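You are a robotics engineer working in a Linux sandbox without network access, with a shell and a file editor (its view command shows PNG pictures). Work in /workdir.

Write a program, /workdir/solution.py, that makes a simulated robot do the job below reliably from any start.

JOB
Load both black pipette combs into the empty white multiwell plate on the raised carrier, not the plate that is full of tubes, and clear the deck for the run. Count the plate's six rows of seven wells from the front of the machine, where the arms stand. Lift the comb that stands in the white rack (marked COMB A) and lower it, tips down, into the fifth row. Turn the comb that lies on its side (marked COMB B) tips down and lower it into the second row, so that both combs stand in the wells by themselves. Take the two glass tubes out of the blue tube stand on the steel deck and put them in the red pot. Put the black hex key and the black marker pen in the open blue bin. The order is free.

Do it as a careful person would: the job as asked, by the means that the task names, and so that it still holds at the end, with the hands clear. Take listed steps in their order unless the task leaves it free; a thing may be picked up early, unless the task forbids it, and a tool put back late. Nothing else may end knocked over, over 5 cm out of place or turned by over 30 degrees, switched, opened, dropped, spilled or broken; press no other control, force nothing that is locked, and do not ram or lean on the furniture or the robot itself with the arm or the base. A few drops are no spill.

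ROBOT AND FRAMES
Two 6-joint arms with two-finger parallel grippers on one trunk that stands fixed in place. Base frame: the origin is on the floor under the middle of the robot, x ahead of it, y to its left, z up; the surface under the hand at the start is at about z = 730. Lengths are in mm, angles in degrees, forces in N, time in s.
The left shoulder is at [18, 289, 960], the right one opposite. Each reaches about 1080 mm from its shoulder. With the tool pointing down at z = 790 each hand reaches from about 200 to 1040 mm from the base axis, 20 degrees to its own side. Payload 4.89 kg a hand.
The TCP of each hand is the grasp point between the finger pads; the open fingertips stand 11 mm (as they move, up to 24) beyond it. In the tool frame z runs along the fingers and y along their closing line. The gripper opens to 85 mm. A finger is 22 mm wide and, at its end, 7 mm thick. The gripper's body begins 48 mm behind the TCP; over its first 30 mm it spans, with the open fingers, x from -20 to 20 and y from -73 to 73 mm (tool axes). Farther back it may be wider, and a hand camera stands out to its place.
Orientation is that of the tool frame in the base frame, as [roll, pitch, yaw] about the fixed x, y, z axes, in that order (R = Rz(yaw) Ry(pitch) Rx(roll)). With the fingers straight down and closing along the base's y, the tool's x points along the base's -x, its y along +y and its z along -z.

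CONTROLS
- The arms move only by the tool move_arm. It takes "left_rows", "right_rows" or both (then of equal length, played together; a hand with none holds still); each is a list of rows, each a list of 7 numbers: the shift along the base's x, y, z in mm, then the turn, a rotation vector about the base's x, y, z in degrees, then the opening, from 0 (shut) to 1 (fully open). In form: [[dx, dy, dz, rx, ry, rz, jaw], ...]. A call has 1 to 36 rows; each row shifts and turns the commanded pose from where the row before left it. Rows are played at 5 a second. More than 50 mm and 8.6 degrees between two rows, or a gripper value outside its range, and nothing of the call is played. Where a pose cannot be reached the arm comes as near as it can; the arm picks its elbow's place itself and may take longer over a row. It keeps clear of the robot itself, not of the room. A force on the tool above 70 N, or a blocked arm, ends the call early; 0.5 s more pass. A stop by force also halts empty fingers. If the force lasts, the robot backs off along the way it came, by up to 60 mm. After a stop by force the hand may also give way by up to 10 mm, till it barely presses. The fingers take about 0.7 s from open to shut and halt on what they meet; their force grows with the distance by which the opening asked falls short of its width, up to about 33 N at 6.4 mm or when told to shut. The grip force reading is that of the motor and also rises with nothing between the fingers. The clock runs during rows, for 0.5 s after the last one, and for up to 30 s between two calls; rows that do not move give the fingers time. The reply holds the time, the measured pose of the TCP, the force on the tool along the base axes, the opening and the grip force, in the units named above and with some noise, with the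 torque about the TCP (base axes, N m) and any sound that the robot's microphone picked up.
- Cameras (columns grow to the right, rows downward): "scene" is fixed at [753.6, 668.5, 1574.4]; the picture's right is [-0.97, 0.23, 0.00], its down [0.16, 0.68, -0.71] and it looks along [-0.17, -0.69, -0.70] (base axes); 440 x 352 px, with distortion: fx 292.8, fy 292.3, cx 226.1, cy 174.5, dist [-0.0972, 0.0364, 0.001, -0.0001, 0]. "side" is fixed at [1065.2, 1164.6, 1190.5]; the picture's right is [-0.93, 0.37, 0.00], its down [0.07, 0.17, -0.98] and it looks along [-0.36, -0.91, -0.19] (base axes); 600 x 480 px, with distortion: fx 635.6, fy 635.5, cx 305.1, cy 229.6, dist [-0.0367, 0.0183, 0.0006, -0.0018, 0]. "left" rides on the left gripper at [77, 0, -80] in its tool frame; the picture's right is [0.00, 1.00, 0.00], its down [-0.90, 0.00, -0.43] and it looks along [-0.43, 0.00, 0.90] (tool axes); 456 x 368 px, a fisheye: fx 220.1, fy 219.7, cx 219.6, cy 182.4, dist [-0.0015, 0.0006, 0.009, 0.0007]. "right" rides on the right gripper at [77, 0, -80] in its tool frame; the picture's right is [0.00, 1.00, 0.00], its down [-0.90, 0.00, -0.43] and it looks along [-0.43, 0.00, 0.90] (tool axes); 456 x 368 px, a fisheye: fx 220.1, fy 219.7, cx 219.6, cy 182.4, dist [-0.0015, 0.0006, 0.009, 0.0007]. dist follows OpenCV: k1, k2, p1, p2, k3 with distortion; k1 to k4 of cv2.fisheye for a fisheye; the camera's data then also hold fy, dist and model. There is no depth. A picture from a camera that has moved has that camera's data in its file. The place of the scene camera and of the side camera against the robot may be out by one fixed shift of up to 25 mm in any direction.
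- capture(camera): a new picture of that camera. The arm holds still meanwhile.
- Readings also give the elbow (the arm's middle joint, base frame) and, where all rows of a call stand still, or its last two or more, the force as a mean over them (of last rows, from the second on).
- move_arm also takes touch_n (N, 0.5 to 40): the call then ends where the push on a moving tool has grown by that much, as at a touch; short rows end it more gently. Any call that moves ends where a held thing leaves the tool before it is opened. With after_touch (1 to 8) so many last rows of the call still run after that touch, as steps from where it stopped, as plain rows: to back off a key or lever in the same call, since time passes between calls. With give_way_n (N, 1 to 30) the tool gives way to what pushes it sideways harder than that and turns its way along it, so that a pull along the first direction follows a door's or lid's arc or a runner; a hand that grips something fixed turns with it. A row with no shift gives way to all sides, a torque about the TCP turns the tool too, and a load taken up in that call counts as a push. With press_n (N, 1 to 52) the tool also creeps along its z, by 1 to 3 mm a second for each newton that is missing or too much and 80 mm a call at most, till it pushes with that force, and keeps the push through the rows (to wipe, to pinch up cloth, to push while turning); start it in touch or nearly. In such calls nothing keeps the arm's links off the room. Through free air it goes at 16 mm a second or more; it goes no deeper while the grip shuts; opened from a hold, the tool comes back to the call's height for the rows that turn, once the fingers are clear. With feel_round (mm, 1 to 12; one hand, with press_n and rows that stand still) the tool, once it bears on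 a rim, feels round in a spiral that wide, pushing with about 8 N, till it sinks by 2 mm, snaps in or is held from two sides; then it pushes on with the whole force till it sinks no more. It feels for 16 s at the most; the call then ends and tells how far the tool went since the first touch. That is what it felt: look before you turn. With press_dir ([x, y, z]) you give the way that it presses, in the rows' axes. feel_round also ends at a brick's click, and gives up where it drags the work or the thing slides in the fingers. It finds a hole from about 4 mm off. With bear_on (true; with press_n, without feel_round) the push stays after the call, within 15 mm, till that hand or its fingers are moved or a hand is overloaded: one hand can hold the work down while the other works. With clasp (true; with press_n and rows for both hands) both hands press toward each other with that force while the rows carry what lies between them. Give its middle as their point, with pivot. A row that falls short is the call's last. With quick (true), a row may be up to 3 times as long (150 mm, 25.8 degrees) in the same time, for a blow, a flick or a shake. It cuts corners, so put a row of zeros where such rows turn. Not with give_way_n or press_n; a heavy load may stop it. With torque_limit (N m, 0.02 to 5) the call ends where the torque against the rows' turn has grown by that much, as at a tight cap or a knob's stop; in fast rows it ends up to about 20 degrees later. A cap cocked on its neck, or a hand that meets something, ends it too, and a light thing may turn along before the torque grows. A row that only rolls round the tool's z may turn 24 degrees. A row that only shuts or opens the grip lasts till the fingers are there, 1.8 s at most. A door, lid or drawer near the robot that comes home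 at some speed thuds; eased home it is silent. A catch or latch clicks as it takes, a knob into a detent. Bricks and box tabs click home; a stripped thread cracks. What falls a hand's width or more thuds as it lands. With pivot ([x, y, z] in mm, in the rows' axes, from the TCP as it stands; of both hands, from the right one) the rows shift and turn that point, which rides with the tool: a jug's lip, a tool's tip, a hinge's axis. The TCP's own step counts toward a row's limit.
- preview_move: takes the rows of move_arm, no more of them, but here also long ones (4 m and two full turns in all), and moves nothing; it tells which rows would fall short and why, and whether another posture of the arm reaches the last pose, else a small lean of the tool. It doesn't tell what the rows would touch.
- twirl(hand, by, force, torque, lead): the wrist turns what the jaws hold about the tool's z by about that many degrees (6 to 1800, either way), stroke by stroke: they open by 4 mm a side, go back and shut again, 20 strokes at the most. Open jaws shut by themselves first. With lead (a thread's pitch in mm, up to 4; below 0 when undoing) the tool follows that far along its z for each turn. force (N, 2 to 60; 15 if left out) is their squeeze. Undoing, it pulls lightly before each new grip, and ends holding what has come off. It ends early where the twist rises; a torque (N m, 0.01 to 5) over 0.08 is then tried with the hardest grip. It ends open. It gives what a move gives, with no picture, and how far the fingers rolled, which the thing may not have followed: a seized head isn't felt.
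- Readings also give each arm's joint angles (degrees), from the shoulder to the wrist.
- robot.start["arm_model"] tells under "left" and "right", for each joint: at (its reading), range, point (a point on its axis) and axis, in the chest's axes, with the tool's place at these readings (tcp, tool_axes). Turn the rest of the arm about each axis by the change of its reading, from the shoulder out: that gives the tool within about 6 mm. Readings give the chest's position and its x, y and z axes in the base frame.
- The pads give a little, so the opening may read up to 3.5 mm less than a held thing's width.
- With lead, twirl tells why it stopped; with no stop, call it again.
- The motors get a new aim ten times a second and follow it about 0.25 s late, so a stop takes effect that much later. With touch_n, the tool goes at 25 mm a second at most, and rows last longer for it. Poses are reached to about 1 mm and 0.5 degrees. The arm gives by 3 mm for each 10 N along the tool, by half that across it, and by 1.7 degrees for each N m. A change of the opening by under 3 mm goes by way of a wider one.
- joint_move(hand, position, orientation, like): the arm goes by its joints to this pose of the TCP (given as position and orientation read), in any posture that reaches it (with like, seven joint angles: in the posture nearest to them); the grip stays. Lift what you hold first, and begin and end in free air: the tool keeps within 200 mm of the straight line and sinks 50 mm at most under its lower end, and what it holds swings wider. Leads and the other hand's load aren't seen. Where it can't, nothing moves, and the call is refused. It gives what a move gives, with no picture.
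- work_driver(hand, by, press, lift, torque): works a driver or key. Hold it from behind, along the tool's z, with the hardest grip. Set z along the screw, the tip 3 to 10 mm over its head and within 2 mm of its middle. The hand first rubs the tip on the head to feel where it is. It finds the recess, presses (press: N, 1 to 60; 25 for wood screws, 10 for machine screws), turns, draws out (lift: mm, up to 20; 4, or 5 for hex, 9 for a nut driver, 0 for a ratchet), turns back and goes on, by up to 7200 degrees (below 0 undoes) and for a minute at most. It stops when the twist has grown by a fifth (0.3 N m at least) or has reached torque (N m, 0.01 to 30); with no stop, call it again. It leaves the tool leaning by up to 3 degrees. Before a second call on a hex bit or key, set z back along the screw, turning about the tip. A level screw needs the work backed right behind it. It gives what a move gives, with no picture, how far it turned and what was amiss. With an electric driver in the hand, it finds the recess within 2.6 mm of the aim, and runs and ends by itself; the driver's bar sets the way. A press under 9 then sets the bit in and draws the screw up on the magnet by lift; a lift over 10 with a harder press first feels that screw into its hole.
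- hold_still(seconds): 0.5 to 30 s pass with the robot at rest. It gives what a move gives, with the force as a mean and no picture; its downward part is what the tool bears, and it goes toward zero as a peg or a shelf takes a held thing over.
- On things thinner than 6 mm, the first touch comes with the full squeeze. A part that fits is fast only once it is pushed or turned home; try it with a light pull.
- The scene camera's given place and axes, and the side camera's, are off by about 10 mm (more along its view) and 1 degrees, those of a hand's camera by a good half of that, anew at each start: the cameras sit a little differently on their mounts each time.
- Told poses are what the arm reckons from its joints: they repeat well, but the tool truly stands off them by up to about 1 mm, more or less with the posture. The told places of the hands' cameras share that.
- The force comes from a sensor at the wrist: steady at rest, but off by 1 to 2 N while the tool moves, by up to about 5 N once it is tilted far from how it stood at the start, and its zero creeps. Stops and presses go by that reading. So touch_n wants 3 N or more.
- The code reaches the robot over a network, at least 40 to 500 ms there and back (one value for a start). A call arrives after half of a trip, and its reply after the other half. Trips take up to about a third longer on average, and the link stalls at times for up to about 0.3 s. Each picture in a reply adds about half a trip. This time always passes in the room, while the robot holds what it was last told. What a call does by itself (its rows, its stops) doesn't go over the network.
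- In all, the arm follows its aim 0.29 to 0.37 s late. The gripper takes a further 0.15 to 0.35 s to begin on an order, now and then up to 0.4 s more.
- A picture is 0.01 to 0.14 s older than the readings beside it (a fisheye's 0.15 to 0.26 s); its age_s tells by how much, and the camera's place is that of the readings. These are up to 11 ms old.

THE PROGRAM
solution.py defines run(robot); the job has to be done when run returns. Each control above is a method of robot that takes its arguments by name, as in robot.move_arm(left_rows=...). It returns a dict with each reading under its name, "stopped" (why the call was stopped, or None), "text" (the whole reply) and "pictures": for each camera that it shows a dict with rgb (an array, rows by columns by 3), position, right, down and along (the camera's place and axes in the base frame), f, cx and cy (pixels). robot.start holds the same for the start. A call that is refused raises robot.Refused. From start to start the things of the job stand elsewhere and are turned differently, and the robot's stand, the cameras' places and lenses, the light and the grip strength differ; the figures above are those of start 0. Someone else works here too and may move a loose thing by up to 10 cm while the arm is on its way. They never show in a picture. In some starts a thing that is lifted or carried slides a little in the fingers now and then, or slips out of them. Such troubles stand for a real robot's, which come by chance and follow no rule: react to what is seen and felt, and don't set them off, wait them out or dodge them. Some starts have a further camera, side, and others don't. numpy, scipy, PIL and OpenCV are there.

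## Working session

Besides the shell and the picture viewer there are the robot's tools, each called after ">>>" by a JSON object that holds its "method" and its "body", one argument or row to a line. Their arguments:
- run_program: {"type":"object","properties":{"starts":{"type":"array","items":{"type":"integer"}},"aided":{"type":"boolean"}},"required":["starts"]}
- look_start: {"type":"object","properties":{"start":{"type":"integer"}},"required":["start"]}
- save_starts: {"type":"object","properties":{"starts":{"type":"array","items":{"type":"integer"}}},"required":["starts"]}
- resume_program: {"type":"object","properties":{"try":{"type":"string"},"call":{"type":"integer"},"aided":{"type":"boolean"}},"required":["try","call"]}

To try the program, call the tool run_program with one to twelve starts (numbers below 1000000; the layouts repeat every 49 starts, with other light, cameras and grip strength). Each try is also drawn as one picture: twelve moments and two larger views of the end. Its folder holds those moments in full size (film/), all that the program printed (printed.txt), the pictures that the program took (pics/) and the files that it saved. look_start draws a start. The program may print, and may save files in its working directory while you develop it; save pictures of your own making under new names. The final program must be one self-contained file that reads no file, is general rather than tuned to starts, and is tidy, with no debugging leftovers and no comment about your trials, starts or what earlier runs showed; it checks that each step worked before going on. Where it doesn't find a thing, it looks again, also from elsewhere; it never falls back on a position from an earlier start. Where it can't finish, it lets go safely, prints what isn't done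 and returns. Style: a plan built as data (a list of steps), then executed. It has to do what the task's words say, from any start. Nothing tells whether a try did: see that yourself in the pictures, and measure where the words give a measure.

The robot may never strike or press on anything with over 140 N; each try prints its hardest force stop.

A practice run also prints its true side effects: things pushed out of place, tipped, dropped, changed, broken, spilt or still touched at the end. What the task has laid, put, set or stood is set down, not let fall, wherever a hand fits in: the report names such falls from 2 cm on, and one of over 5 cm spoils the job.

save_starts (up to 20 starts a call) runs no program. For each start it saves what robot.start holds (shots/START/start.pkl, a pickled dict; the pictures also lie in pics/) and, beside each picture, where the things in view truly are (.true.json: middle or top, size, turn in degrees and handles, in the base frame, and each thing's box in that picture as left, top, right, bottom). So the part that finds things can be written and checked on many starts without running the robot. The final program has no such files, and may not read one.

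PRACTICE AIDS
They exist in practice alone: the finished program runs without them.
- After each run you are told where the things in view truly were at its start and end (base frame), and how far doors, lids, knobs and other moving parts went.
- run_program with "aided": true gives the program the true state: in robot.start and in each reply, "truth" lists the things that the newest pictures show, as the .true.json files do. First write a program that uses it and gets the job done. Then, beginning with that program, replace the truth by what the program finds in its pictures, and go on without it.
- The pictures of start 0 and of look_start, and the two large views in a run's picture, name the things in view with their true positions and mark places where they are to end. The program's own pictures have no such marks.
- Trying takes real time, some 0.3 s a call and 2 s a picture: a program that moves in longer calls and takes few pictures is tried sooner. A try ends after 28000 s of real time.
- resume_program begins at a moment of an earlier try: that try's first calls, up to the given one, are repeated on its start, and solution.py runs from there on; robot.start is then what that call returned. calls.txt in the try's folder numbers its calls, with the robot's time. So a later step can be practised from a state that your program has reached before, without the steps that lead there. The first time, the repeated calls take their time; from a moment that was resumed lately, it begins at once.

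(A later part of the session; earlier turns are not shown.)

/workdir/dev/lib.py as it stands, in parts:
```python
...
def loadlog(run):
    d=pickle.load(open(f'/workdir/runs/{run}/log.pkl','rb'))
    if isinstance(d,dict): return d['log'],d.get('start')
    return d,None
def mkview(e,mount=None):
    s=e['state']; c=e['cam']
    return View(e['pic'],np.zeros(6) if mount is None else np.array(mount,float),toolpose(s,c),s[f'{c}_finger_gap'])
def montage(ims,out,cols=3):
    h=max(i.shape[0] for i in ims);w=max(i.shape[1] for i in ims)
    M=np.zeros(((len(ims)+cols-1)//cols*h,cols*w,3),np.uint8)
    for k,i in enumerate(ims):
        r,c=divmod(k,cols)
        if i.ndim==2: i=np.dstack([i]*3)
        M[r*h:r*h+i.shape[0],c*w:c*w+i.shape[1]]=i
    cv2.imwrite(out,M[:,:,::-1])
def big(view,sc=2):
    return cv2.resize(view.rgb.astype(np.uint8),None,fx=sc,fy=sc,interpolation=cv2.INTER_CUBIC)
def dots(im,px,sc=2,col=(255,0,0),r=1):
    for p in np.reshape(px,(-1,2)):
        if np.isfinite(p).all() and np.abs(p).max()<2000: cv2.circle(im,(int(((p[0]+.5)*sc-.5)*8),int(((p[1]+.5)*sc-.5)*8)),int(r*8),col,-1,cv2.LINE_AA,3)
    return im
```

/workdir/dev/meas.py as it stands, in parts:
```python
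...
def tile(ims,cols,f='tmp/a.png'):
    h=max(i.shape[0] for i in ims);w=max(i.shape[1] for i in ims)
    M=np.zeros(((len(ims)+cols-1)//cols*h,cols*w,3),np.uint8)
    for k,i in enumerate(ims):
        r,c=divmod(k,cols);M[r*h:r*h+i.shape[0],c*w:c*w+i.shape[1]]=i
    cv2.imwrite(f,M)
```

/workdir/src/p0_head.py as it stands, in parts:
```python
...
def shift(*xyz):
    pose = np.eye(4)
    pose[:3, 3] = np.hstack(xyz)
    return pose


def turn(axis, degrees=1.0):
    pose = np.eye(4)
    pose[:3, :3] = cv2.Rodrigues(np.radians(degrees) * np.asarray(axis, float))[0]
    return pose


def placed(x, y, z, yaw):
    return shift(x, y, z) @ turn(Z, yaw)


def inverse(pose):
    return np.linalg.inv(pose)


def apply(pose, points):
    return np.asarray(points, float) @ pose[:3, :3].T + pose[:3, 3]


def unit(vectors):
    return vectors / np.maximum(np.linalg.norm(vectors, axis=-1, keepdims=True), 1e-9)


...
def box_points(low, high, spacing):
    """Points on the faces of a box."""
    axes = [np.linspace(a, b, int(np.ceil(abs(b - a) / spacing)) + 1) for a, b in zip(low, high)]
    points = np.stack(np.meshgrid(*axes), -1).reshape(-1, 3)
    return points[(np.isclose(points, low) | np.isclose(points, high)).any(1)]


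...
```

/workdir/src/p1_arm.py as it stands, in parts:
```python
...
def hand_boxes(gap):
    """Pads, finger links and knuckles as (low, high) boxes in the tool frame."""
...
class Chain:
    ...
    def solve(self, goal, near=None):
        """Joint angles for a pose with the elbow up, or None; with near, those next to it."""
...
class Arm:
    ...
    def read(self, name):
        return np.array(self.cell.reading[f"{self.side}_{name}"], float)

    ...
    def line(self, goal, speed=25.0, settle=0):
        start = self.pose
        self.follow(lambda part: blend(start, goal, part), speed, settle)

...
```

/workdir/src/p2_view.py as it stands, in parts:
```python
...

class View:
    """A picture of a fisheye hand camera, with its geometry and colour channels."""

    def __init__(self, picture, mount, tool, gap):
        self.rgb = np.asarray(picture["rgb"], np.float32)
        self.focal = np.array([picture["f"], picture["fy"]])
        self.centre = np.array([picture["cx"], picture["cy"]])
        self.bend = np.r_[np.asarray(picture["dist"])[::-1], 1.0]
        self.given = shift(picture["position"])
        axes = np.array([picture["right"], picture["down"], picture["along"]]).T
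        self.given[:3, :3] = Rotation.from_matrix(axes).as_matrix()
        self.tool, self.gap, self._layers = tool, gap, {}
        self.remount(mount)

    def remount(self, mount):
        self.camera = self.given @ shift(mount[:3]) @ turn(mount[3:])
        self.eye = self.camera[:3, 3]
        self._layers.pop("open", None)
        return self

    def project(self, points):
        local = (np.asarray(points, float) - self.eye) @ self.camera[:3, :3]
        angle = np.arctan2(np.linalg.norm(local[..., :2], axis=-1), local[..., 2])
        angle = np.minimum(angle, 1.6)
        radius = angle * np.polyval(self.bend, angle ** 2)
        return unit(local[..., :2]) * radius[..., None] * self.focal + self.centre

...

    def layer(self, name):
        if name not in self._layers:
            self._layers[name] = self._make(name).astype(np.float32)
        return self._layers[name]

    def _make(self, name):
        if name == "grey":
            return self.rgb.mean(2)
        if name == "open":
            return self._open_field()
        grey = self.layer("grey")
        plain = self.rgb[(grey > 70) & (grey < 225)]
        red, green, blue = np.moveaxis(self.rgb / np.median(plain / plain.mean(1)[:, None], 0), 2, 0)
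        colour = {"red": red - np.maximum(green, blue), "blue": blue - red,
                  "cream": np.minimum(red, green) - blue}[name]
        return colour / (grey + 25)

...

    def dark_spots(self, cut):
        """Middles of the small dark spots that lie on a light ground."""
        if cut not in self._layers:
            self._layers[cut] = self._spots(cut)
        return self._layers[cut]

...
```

View /workdir/tmp/m.png

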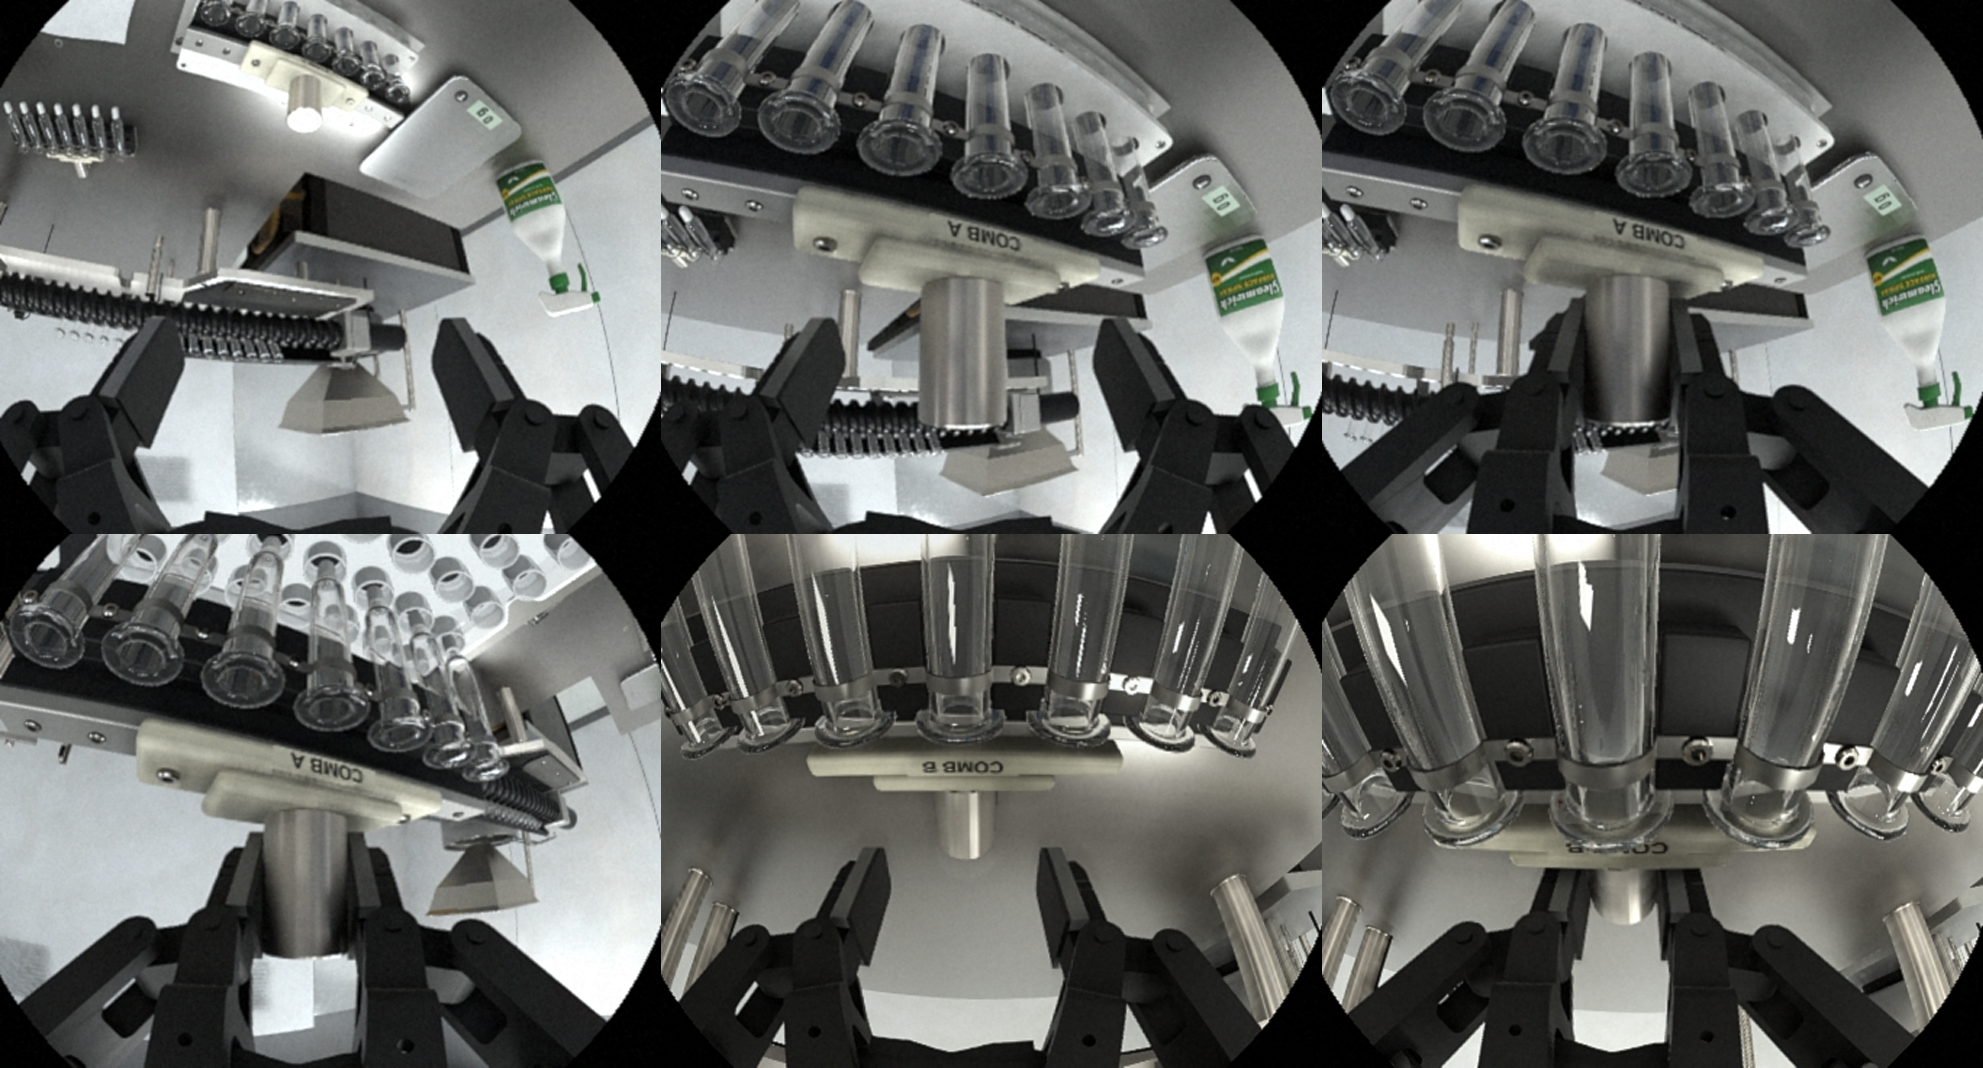

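```bash
cd /workdir; python3 - <<'EOF'
s=open('src/p2_view.py').read()
a=s.index("    def layer(self, name):"); b=s.index("    def dark_spots(self, cut):")
new='''    def layers(self, blur):
        """Grey, redness, blueness and yellowness of the picture, smoothed."""
        if blur not in self._kept:
            plain = self.rgb[(self.grey > 70) & (self.grey < 225)]
            cast = np.median(plain / plain.mean(1)[:, None], 0)
            unclipped = np.clip((255 - self.rgb.max(2)) / 10, 0, 1)
            red, green, blue = np.moveaxis(self.rgb / cast, 2, 0)
            stack = np.dstack([self.grey, (red - np.maximum(green, blue)).clip(0), (blue - red).clip(0),
                               (np.minimum(red, green) - blue).clip(0) * unclipped])
            self._kept[blur] = cv2.GaussianBlur(stack.astype(np.float32), (0, 0), blur)
        return self._kept[blur]

    @property
    def field(self):
        """Where the picture shows neither the gripper nor the rim of the lens."""
        if "field" not in self._kept:
            field = np.zeros(self.grey.shape, np.uint8)
            cv2.circle(field, tuple(int(v) for v in self.centre), int(1.04 * self.focal[0]), 1, -1)
            field[[0, 1, -2, -1], :] = field[:, [0, 1, -2, -1]] = 0
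            for low, high in hand_boxes(self.gap):
                outline = self.project(apply(self.tool, box_points(low, high, 12)))
                cv2.fillConvexPoly(field, cv2.convexHull(outline.astype(np.int32)), 0)
            self._kept["field"] = cv2.erode(field, np.ones((5, 5), np.uint8))
        return self._kept["field"]

    def shows(self, points):
        return pick(self.field, self.project(points)) > 0

'''
s=s[:a]+new+s[b:]
s=s.replace('''        self.tool, self.gap, self._layers = tool, gap, {}
''','''        self.grey, self.tool, self.gap, self._kept = self.rgb.mean(2), tool, gap, {}
''').replace('self._layers.pop("open", None)','self._kept.pop("field", None)').replace('self._layers','self._kept')
s=s.replace('''        grey = self.layer("grey")
        disc''','''        grey = self.grey
        disc''')
s=s.replace('''class View:''','''GREY, RED, BLUE, YELLOW = range(4)


def pick(image, pixels):
    """Values of an image between its pixels."""
    pixels = np.asarray(pixels, np.float32)
    if pixels.size == 0:
        return np.zeros(pixels.shape[:-1] + image.shape[2:], image.dtype)
    values = cv2.remap(image, pixels.reshape(-1, pixels.shape[-2], 2), None, cv2.INTER_LINEAR,
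                       borderMode=cv2.BORDER_REPLICATE)
    return values.reshape(pixels.shape[:-1] + image.shape[2:])


class View:''')
open('src/p2_view.py','w').write(s)
EOF
cat > src/p3_shape.py <<'EOF'


# ---------------------------------------------------------------- shapes and their edges

# How the outline of a part shows: (layer, sign of inside against outside or 0, weight)
BLACK, WHITE, PLAIN = [(GREY, -1, 1.0)], [(GREY, 1, 1.0)], [(GREY, 0, 1.0)]
GLASS, CREAM = [(GREY, 0, 0.5)], [(GREY, 0, 1.0), (YELLOW, 1, 1.0)]
FULL_CONTRAST = np.array([0.25, 0.25, 0.2, 0.06])


class Solid:
    """A convex part between two rings of corners."""

    def __init__(self, lower, upper, look, opaque=True, crease=0.5):
        self.corners, self.look, self.opaque, self.crease = np.r_[lower, upper], look, opaque, crease
        count, middle = len(lower), self.corners.mean(0)
        this, following = np.arange(count), np.roll(np.arange(count), -1)
        faces = [[a, b, b + count] for a, b in zip(this, following)]
        faces = self.corners[faces + [[0, 1, 2], [count, count + 1, count + 2]]]
        normals = unit(np.cross(faces[:, 1] - faces[:, 0], faces[:, 2] - faces[:, 0]))
        self.normals = normals * np.sign(((faces[:, 0] - middle) * normals).sum(1))[:, None]
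        self.offsets = (faces[:, 0] * self.normals).sum(1)
        self.ends = self.corners[np.r_[np.c_[this, following], np.c_[this, following] + count,
                                       np.c_[following, following + count]]]
        self.sides = np.c_[np.tile(this, 3), np.r_[this * 0 + count, this * 0 + count + 1, following]]
        self.sharp = self.normals[self.sides].prod(1).sum(1) < 0.75

    def edges(self, eye, spacing):
        """Points on the edges that face an eye, their outward directions and how they show."""
        facing = (self.normals @ eye > self.offsets)[self.sides].sum(1)
        chosen = np.flatnonzero((facing == 1) | ((facing == 2) & self.sharp & (self.crease > 0)))
        runs = self.ends[chosen, 1] - self.ends[chosen, 0]
        outward = unit(np.cross(runs, self.ends[chosen, 0] - eye))
        outward *= np.sign((outward * self.normals[self.sides[chosen]].sum(1)).sum(1))[:, None]
        sights = self.ends[chosen].mean(1) - eye
        lengths = np.linalg.norm(np.cross(runs, unit(sights)), axis=1) / np.linalg.norm(sights, axis=1)
        passed = np.r_[0, np.cumsum(lengths)]
        marks = np.arange(spacing / 2, passed[-1], spacing)
        edge = np.searchsorted(passed, marks) - 1
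        points = self.ends[chosen[edge], 0] + runs[edge] * ((marks - passed[edge]) / lengths[edge])[:, None]
        rows, outline = np.c_[points, outward[edge]], facing[chosen[edge]] == 1
        groups = [(outline, look) for look in self.look] + [(~outline, (GREY, 0, self.crease))]
        return np.vstack([np.c_[rows[mask], np.tile(look, (mask.sum(), 1))] for mask, look in groups])

    def hides(self, eye, points):
        """Which points lie behind or inside this part."""
        start = self.normals @ eye - self.offsets + 0.05
        slope = (points - eye) @ self.normals.T
        cut = -start / np.where(np.abs(slope) < 1e-9, 1e-9, slope)
        enter, leave = np.where(slope < 0, cut, 0).max(1), np.where(slope >= 0, cut, 1).min(1)
        return enter < leave


def prism(ring, low, high, look, pose=np.eye(4), taper=1.0, **options):
    ring, middle = np.array(ring, float), np.mean(ring, 0)
    lower = np.c_[ring, np.full(len(ring), low)]
    upper = np.c_[middle + (ring - middle) * taper, np.full(len(ring), high)]
    return Solid(apply(pose, lower), apply(pose, upper), look, **options)


def block(low, high, look, **options):
    ring = [(low[0], low[1]), (high[0], low[1]), (high[0], high[1]), (low[0], high[1])]
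    return prism(ring, low[2], high[2], look, **options)


def rod(x, y, radius, low, high, look, **options):
    angles = np.radians(np.arange(0, 360, 15))
    return prism(np.c_[np.cos(angles), np.sin(angles)] * radius + [x, y], low, high, look, **options)


class Shape:
    """A thing made of convex parts, which can be fitted to the edges in pictures."""

    def __init__(self, parts, spacing=4.0):
        self.parts, self.spacing = parts, spacing

    def edges(self, view, pose, thin=1.0):
        """Rows of point, outward direction, layer, sign and weight for all that a view shows."""
        eye = apply(inverse(pose), view.eye)
        rows = np.vstack([part.edges(eye, thin * self.spacing / view.focal[0]) for part in self.parts])
        rows = rows[view.shows(apply(pose, rows[:, :3]))]
        beside = rows[:, :3] + 0.1 * rows[:, 3:6]
        hidden = np.any([part.hides(eye, beside) for part in self.parts if part.opaque] or [False], 0)
        return rows[~hidden & ~view.behind(apply(pose, beside))]

    @staticmethod
    def _drawn(view, pose, rows):
        pixels = view.project(apply(pose, rows[:, :3]))
        return pixels, unit(view.project(apply(pose, rows[:, :3] + 0.3 * rows[:, 3:6])) - pixels)

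    @staticmethod
    def _steps(view, rows, pixels, outward, scale):
        """The step across each edge, signed as expected, and the step that counts as a full one."""
        image = view.layers(0.6 * scale)
        inner, outer = pick(image, pixels - scale * outward), pick(image, pixels + scale * outward)
        layer = rows[:, 6].astype(int)
        step = (inner - outer)[..., np.arange(len(rows)), layer]
        full = FULL_CONTRAST[layer] * ((inner + outer)[..., GREY] / 2 + 25)
        return np.where(rows[:, 7] == 0, np.abs(step), step * rows[:, 7]), full

    def agreement(self, views, pose, trials, scale):
        """How well the pictures show the shape's edges at trial poses close to a pose."""
        total, weight = np.zeros(len(trials)), 10.0
        for view in views:
            rows = self.edges(view, pose, max(1.0, scale / 1.5))
            pixels = view.project(rows[:, :3] @ trials[:, :3, :3].transpose(0, 2, 1) + trials[:, None, :3, 3])
            step, full = self._steps(view, rows, pixels, self._drawn(view, pose, rows)[1], scale)
            total += (np.tanh(step / full) * (pick(view.field, pixels) > 0)) @ rows[:, 8]
            weight += rows[:, 8].sum()
        return total / weight

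    def score(self, views, pose):
        return float(self.agreement(views, pose, pose[None], 1.2)[0])

    def search(self, views, pose, spread, pivot=(0, 0, 0), scales=(5, 4, 3, 3, 2, 2, 1.5)):
        """The best pose within about the spread (mm and degrees, in the shape's axes) of a guess."""
        random, best, width = np.random.default_rng(1), np.zeros(6), np.array(spread, float)
        for scale in scales:
            moves = np.r_[[best], best + width * random.standard_normal((400, 6))]
            trials = moved(pose, moves, pivot)
            value = self.agreement(views, trials[0], trials, scale)
            value -= 0.002 * ((moves / np.maximum(spread, 1e-6)) ** 2).sum(1)
            leaders = moves[np.argsort(-value)[:12]]
            best, width = leaders[0], 0.35 * width + 0.65 * np.sqrt(((leaders - leaders[0]) ** 2).mean(0))
        return self.refine(views, pose, spread, pivot, best)

    def refine(self, views, pose, spread, pivot=(0, 0, 0), move=np.zeros(6)):
        """Pull the shape's edges onto the nearest edges of the pictures."""
        spread = np.maximum(spread, 1e-3)
        for reach in (3.5, 3.0, 2.5, 2.0, 2.0, 1.5):
            nudged = moved(pose, move + np.r_[[np.zeros(6)], 0.05 * np.eye(6)], pivot)
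            slopes, misses, weights = map(np.concatenate, zip(*[
                self._misses(view, nudged, reach) for view in views]))
            step = np.zeros(6)
            for _ in range(5):
                trust = weights / (1 + ((misses - slopes @ step) / (0.4 * reach)) ** 2) ** 2
                step = np.linalg.solve((slopes.T * trust) @ slopes + np.diag(4 / spread ** 2),
                                       (slopes.T * trust) @ misses - 4 * move / spread ** 2)
            move = move + step
        return moved(pose, move[None], pivot)[0]

    def _misses(self, view, nudged, reach):
        rows = self.edges(view, nudged[0])
        pixels, outward = self._drawn(view, nudged[0], rows)
        slopes = [((view.project(apply(pose, rows[:, :3])) - pixels) * outward).sum(1) / 0.05
                  for pose in nudged[1:]]
        offsets = np.arange(-reach - 0.5, reach + 0.6, 0.5)
        step, full = self._steps(view, rows, pixels + offsets[:, None, None] * outward, outward, 1.0)
        before, middle, after = step[:-2], step[1:-1], step[2:]
        strength = np.tanh(middle / full[1:-1]) * (middle >= before) * (middle > after)
        best = (strength * np.exp(-0.5 * (offsets[1:-1, None] / reach) ** 2)).argmax(0), np.arange(len(rows))
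        between = 0.25 * (after - before)[best] / np.maximum((2 * middle - before - after)[best], 1e-6)
        weights = rows[:, 8] * strength[best].clip(0) ** 2
        return np.array(slopes).T, offsets[1:-1][best[0]] + between.clip(-0.25, 0.25), weights


def moved(pose, moves, pivot):
    """A pose after each of some small moves (shift and rotation vector) about a point of its own."""
    steps = np.tile(np.eye(4), (len(moves), 1, 1))
    steps[:, :3, :3] = Rotation.from_rotvec(moves[:, 3:], degrees=True).as_matrix()
    steps[:, :3, 3] = moves[:, :3]
    return pose @ shift(pivot) @ steps @ inverse(shift(pivot))
EOF
python3 - <<'EOF'
s=open('/workdir/src/p2_view.py').read()
s=s.replace('''    def dark_spots(self, cut):''','''    def behind(self, points):
        """Which points are covered by other things that are known."""
        hidden = np.zeros(len(points), bool)
        for pose, solid in self.covers:
            hidden |= solid.hides(apply(inverse(pose), self.eye), apply(inverse(pose), points))
        return hidden

    def dark_spots(self, cut):''')
s=s.replace('''        self.remount(mount)

    def remount''','''        self.covers = []
        self.remount(mount)

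    def remount''')
open('/workdir/src/p2_view.py','w').write(s)
EOF
cat >> dev/lib.py <<'EOF'
COL={(0,-1):(255,60,60),(0,1):(60,160,255),(0,0):(0,255,0),(1,1):(255,255,0),(2,1):(255,255,0),(3,1):(255,200,0)}
def overlay(view,shape,pose,sc=3,thin=.5,crop=True,im=None,r=.8,margin=20):
    im=big(view,sc) if im is None else im
    rows=shape.edges(view,pose,thin); px=view.project(apply(pose,rows[:,:3]))
    for p,q in zip(px,rows): dots(im,p,sc,COL[(int(q[6]),int(q[7]))],r)
    if crop and len(px):
        a=np.maximum(px.min(0)-margin,0).astype(int)*sc; b=(px.max(0)+margin).astype(int)*sc
        im=im[a[1]:b[1],a[0]:b[0]]
    return im
def oldviews(run,M):
    log,_=loadlog(run); out=[]
    for e in log:
        if 'cam' not in e or e['cam'] not in M: out.append(None); continue
        if 'pic' not in e: e['pic']=e['pictures'][e['cam']]
        v=mkview(e,M[e['cam']]); v.tag=e['tag']; v.truth=e['truth']; out.append(v)
    return out
M0={'right':[3.59,5.83,16.66,-0.09,0.36,0.06],'left':[5.98,3.26,8.49,0.28,0.6,0.26]}
EOF
cat > dev/a5.py <<'EOF'
from lib import *
def comb():
    P=[]
    for y in 28.32*np.arange(-3,4):
        P+=[rod(0,y,4.5,0,15,WHITE,crease=0),rod(0,y,7.5,22,88,GLASS,opaque=False,crease=0),rod(0,y,8.2,74,79,PLAIN,crease=0),rod(0,y,11.5,88,91,GLASS,opaque=False,crease=0)]
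    P+=[block((12,-100,54),(28,100,98),BLACK,crease=0),block((28,-100,54),(31.5,100,98),PLAIN),block((12,-100,98),(31.5,100,103),PLAIN),
        block((3,-50,103),(31,50,112),CREAM),block((3,-29,112),(31,29,119),CREAM),rod(16.5,0,12.5,119,161,PLAIN)]
    return Shape(P)
S=comb()
A=shift(632.6,340,735.8)@turn(Y,5.3)
V=oldviews('005_start0',M0)
ims=[overlay(v,S,A,3) for v in V[6:12]]
montage(ims,'tmp/m.png',3)
EOF
python3 dev/a5.py
```

```text
(no output)
```

View /workdir/tmp/m.png

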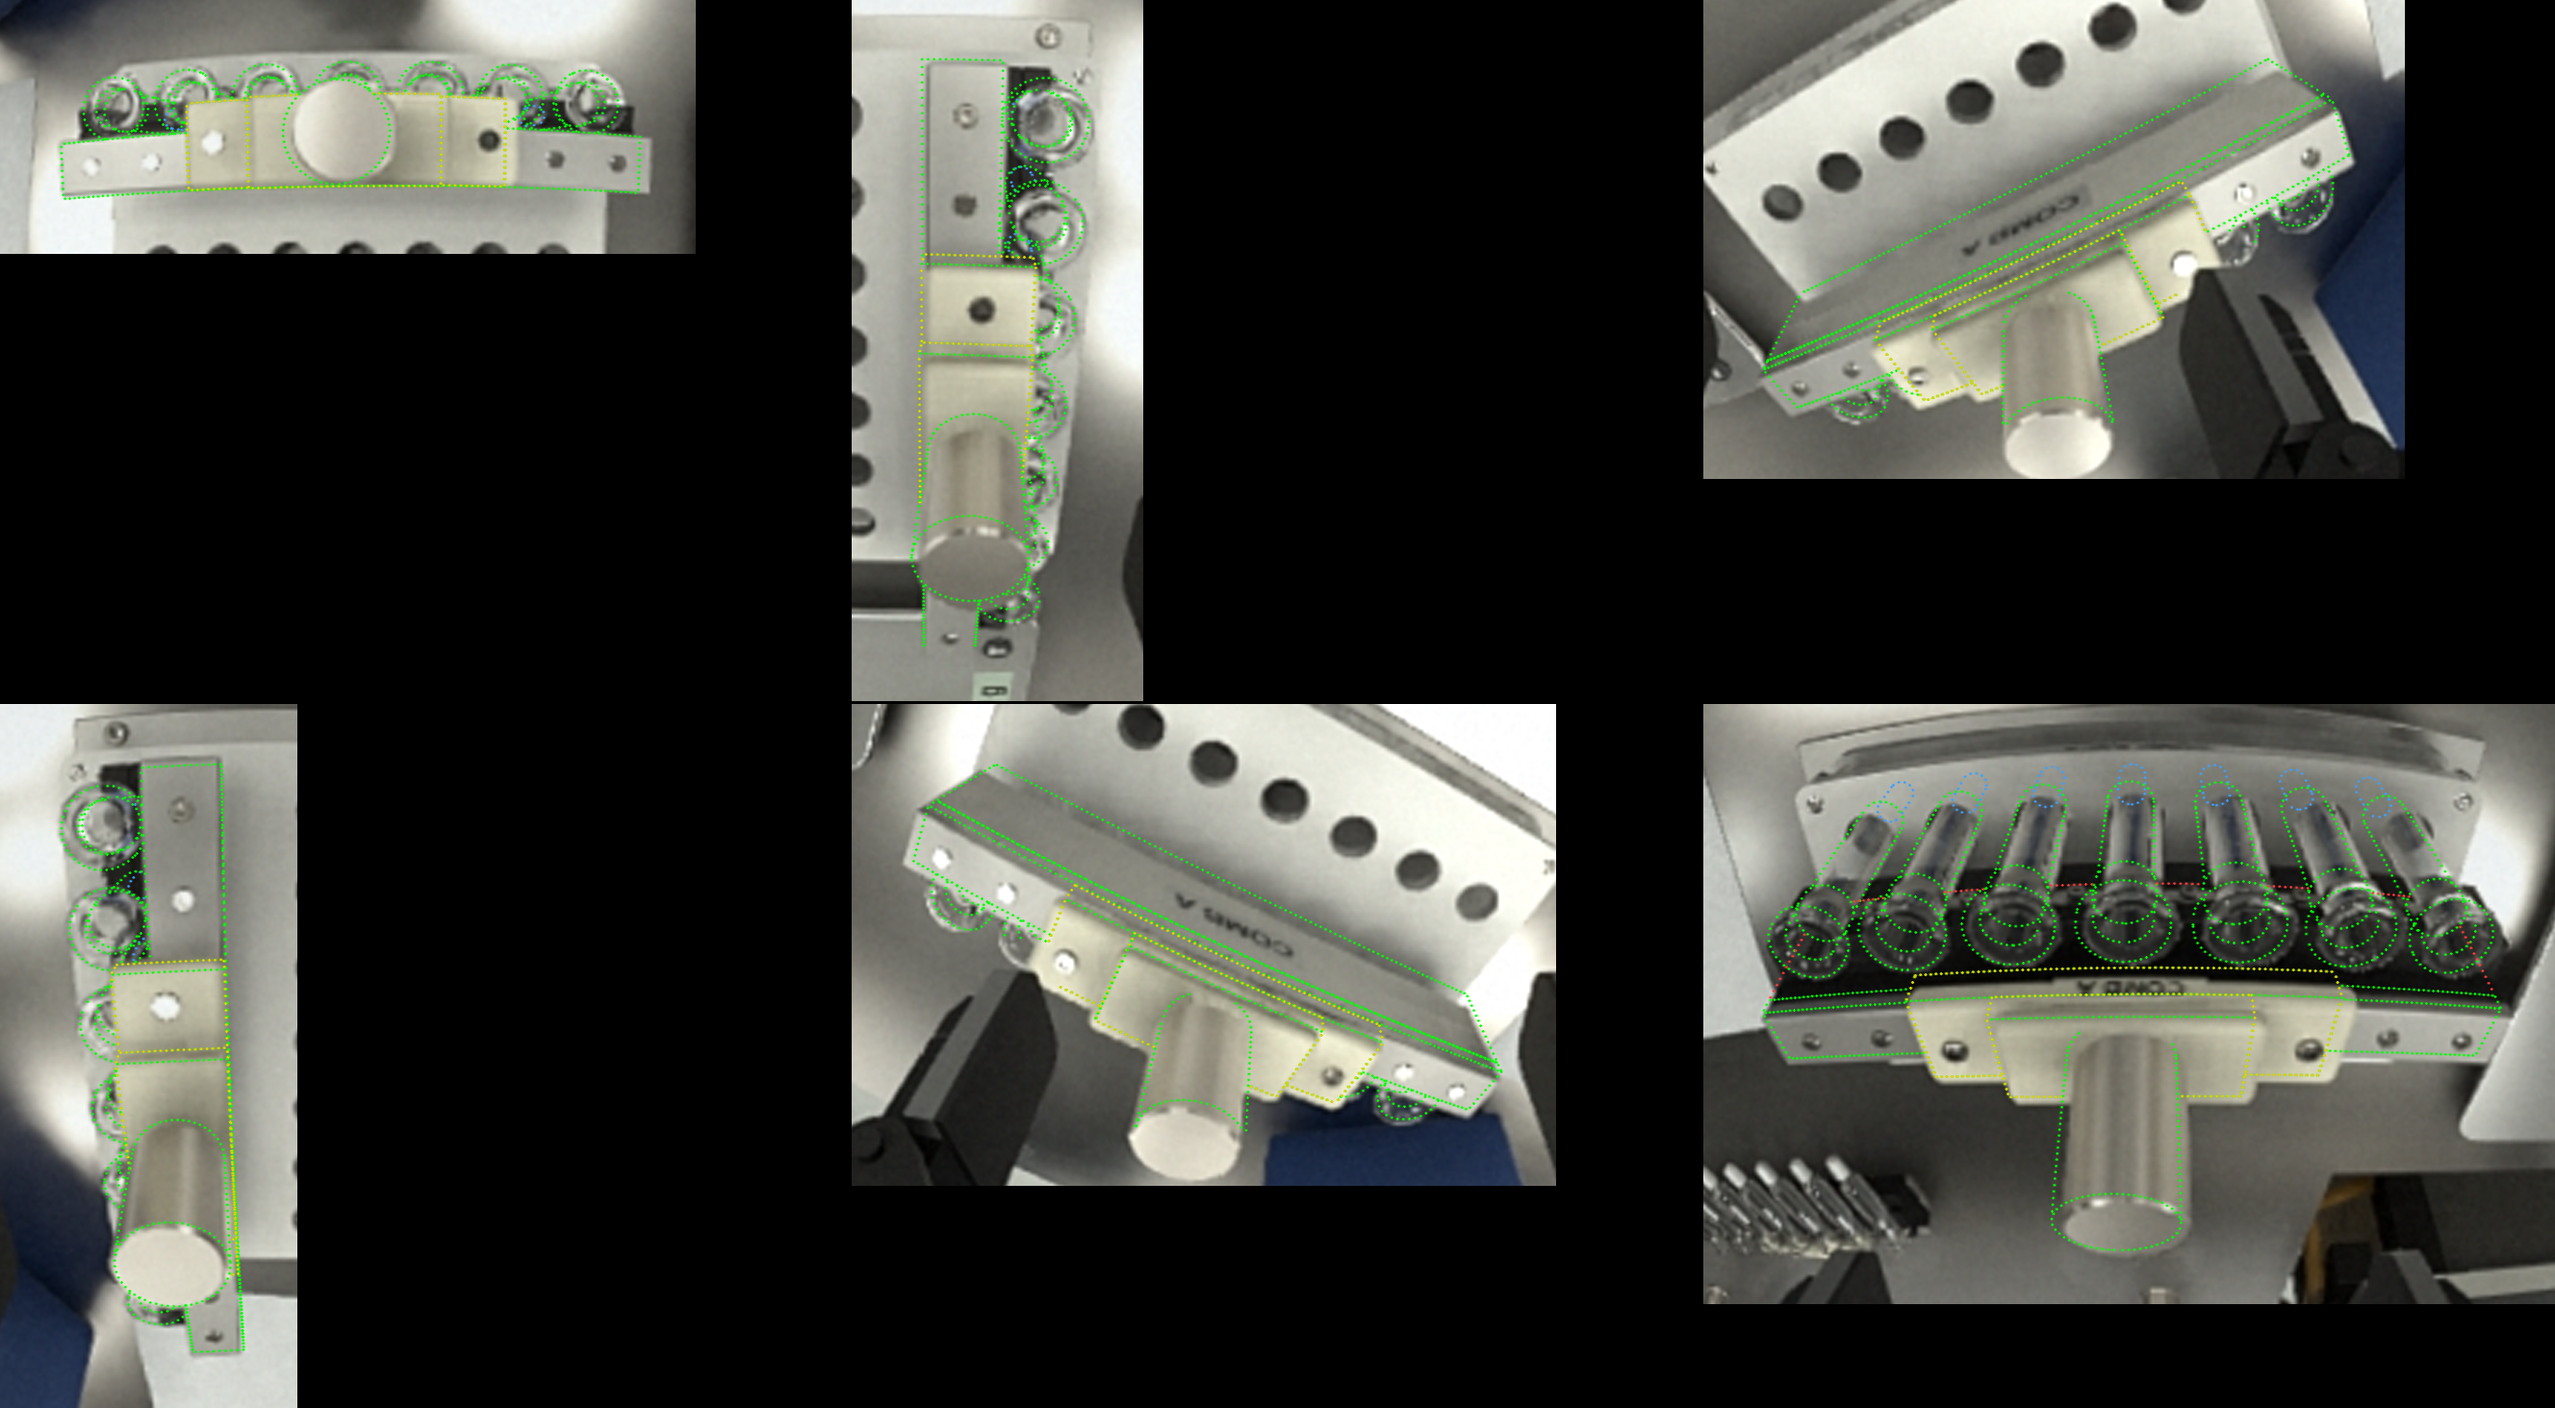

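```bash
cd /workdir; cat >> dev/lib.py <<'EOF'
def ortho(v,P,ar,br,sc=5,step=10):
    a=np.arange(ar[0],ar[1],1/sc); b=np.arange(br[0],br[1],1/sc)
    A,B=np.meshgrid(a,b); im=cv2.remap(v.rgb,v.project(apply(P,np.dstack([A,B,A*0]))).astype(np.float32),None,cv2.INTER_CUBIC).clip(0,255).astype(np.uint8)
    ov=im.copy()
    for x in range(int(np.ceil(ar[0]/step))*step,int(ar[1]),step):
        c=int(round((x-ar[0])*sc)); cv2.line(ov,(c,0),(c,9999),(0,255,0),1)
        for i in (im,ov): cv2.putText(i,str(x),(c-8,10),0,.35,(255,255,0),1)
    for y in range(int(np.ceil(br[0]/step))*step,int(br[1]),step):
        c=int(round((y-br[0])*sc)); cv2.line(ov,(0,c),(9999,c),(0,255,0),1)
        for i in (im,ov): cv2.putText(i,str(y),(0,c+4),0,.35,(255,255,0),1)
    return cv2.addWeighted(im,.8,ov,.2,0)
EOF
cat > dev/a6.py <<'EOF'
from lib import *
log,start=loadlog('008_start0')
V=[(e['tag'],mkview(e,M0[e['cam']])) for e in log[:-1] if e['cam']=='right']
g=lambda t,i=0:[v for n,v in V if n==t][i]
ims=[ortho(g('marker pen'),placed(469,-106,739,-84),(-80,80),(-25,25)),ortho(g('hex key'),placed(581,-291,732.5,84),(-80,80),(-30,30)),
 ortho(g('glass tube',0),placed(650,-310,775,0),(-60,60),(-100,110),4),ortho(g('glass tube',1),placed(650,-310,775,0),(-60,60),(-100,110),4)]
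montage([np.vstack(ims[:2]),ims[2],ims[3]],'tmp/m.png',3)
montage([big(g('parts bin'),2)[:500,200:750],big(g('survey',1),3)[100:700,800:1368],big(g('survey',2),3)[:500,750:1300]],'tmp/m2.png',3)
EOF
python3 dev/a6.py
```

```text
(no output)
```

View /workdir/tmp/m.png

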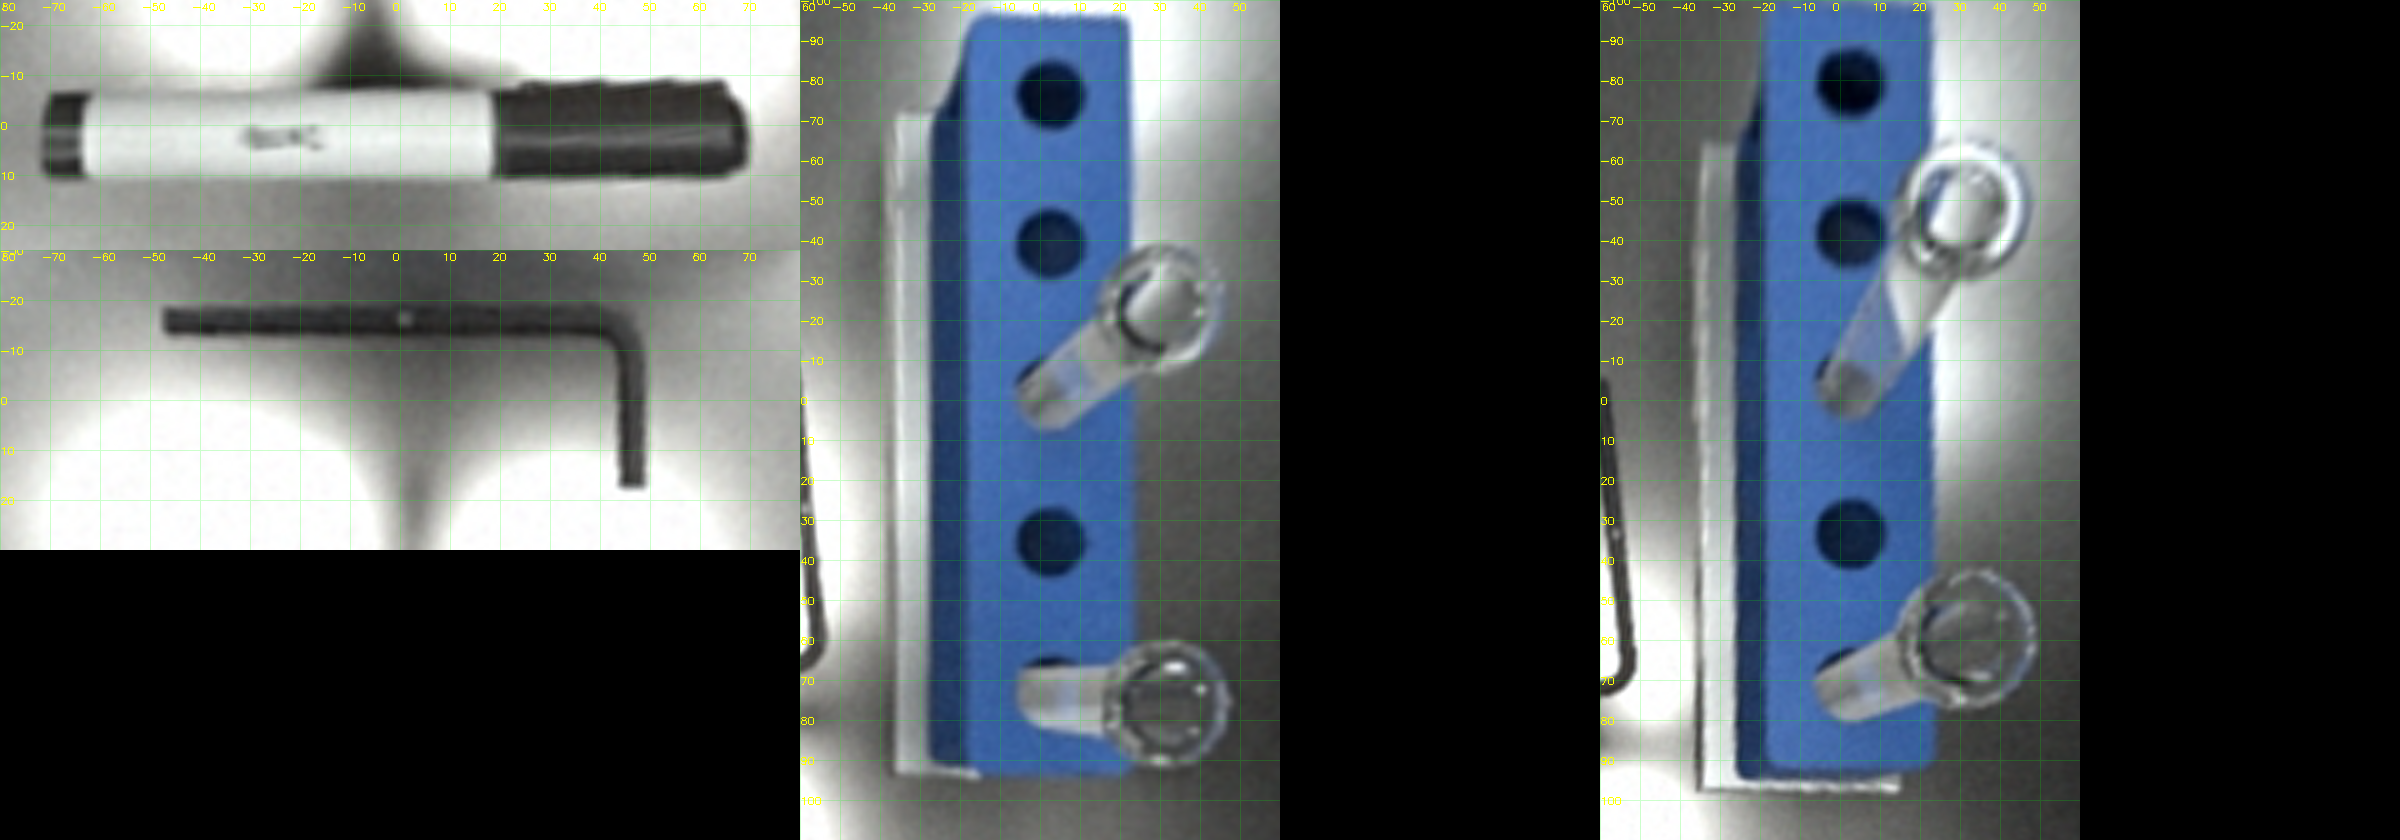

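View /workdir/tmp/m2.png

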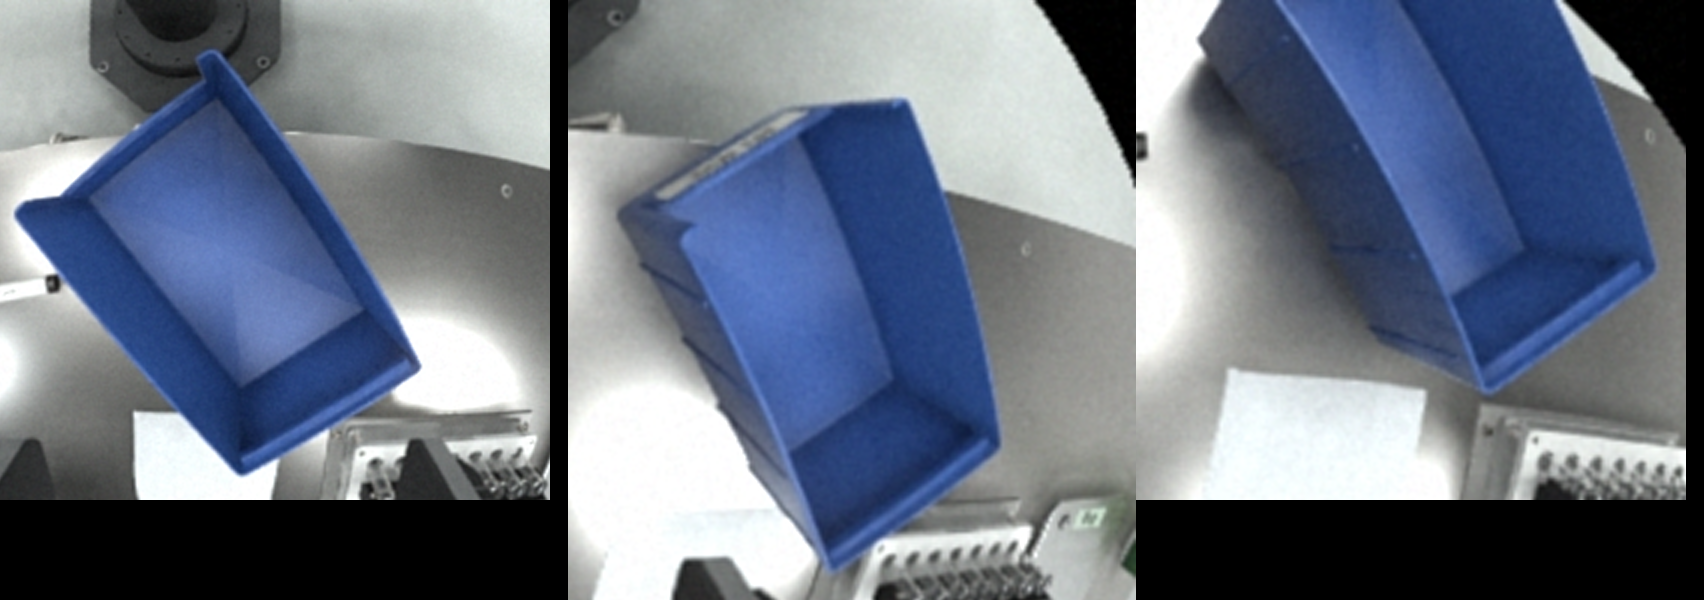

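```bash
cd /workdir; cat >> dev/lib.py <<'EOF'
def closeness(S,views,pose,sig=.8):
    t=0;n=0
    for v in views:
        _,m,w=S._misses(v,np.array([pose]),2.5)
        t+=(w*np.exp(-.5*(m/sig)**2)).sum(); n+=S.edges(v,pose)[:,8].sum()
    return t/max(n,1)
def tune(make,P,groups,steps=(1.5,.7,.3),only=None,sig=.8):
    """groups: list of [views,pose,spread,pivot]"""
    def cost(P):
        S=make(**P); return sum(closeness(S,g[0],g[1],sig)*len(g[0]) for g in groups)/sum(len(g[0]) for g in groups)
    for st in steps:
        S=make(**P)
        for g in groups: g[1]=S.refine(g[0],g[1],g[2],g[3])
        best=cost(P)
        for k in (only or P):
            for d in (st,-st):
                moved_=False
                while True:
                    Q=dict(P); Q[k]=round(P[k]+d,2); c=cost(Q)
                    if c>best+1e-5: best,P,moved_=c,Q,True
                    else: break
                if moved_: break
        print(st,round(best,3),flush=True)
    print(P); return P
EOF
cat > dev/a7.py <<'EOF'
from lib import *
log,start=loadlog('008_start0')
V=[(e['tag'],mkview(e,M0[e['cam']])) for e in log[:-1] if e['cam']=='right']
g=lambda t,i=0:[v for n,v in V if n==t][i]
B=[(BLUE,1,1.0)]; R=[(RED,1,1.0)]
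def bin_(xb,xf0,xf,hf,xt,w,t,fl,lip,h):
    side=[(xb,0),(xf0,0),(xf,hf),(xt,h),(xb,h)]
    up=turn(X,90)
    return Shape([prism(side,a,b,B,up,crease=0) for a,b in[(-w,-w+t),(w-t,w)]]+[block((xb,-w,0),(xb+t,w,h),B,crease=0),
       prism([(xf0-t,0),(xf0,0),(xf,hf),(xf-t,hf)],-w,w,B,up,crease=0),block((xb,-w,0),(xf0,w,fl),B,crease=0),block((xb+lip,-w,h-12),(xb,w,h),B,crease=0)],6)
P=dict(xb=-110,xf0=112,xf=116,hf=65,xt=80,w=74,t=3,fl=5,lip=-7,h=125)
G=[[[g('parts bin'),g('survey',1),g('survey',2),g('survey',3),g('survey',0),g('plate',3)],placed(441,115,730,-144),[.3,.3,0,0,0,.3],(0,0,0)]]
P=tune(bin_,P,G,(4,2,1),['xb','xf0','xf','hf','xt','w','lip','h'],1.2); S=bin_(**P); print(G[0][1][:3,3])
ims=[overlay(v,S,G[0][1],2) for v in G[0][0][:3]]
def pot(r0,r1,h): return Shape([rod(0,0,r0,0,h,R,taper=r1/r0,crease=0)])
G=[[[g('reject pot'),g('survey',0),g('survey',1),g('survey',2),g('marker pen'),g('survey',3)],placed(471,-270,730,0),[2,2,0,0,0,0],(0,0,0)]]
P=tune(pot,dict(r0=38,r1=46,h=85),G); S=pot(**P); print(G[0][1][:3,3])
ims+=[overlay(v,S,G[0][1],3) for v in G[0][0][2:5]]
def stand(w,l,z0,z1): return Shape([block((-w,-l,z0),(w,l,z1),B,crease=.5)])
G=[[[g('glass tube',0),g('glass tube',1),g('hex key'),g('survey',2),g('reject pot'),g('plate0')],placed(650,-310,730,0),[2,2,0,0,0,1],(0,0,0)]]
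P=tune(stand,dict(w=20,l=92,z0=8,z1=50),G); S=stand(**P); print(G[0][1][:3,3])
ims+=[overlay(v,S,G[0][1],3) for v in G[0][0][:3]]
montage(ims,'tmp/m.png',3)
EOF
time python3 dev/a7.py
```

```text
4 0.31
2 0.343
1 0.351
{'xb': -118, 'xf0': 112, 'xf': 116, 'hf': 75, 'xt': 104, 'w': 76, 't': 3, 'fl': 5, 'lip': -1, 'h': 125}
[441.06 115.13 730.  ]
1.5 0.338
0.7 0.455
0.3 0.457
{'r0': 38.7, 'r1': 47.5, 'h': 86.8}
[ 471.11 -268.8   730.  ]
1.5 0.432
0.7 0.446
0.3 0.466
{'w': 20.3, 'l': 92.7, 'z0': 15.5, 'z1': 50.7}
[ 650.9  -309.44  730.  ]
real	0m2.950s
user	0m2.875s
sys	0m0.221s
```

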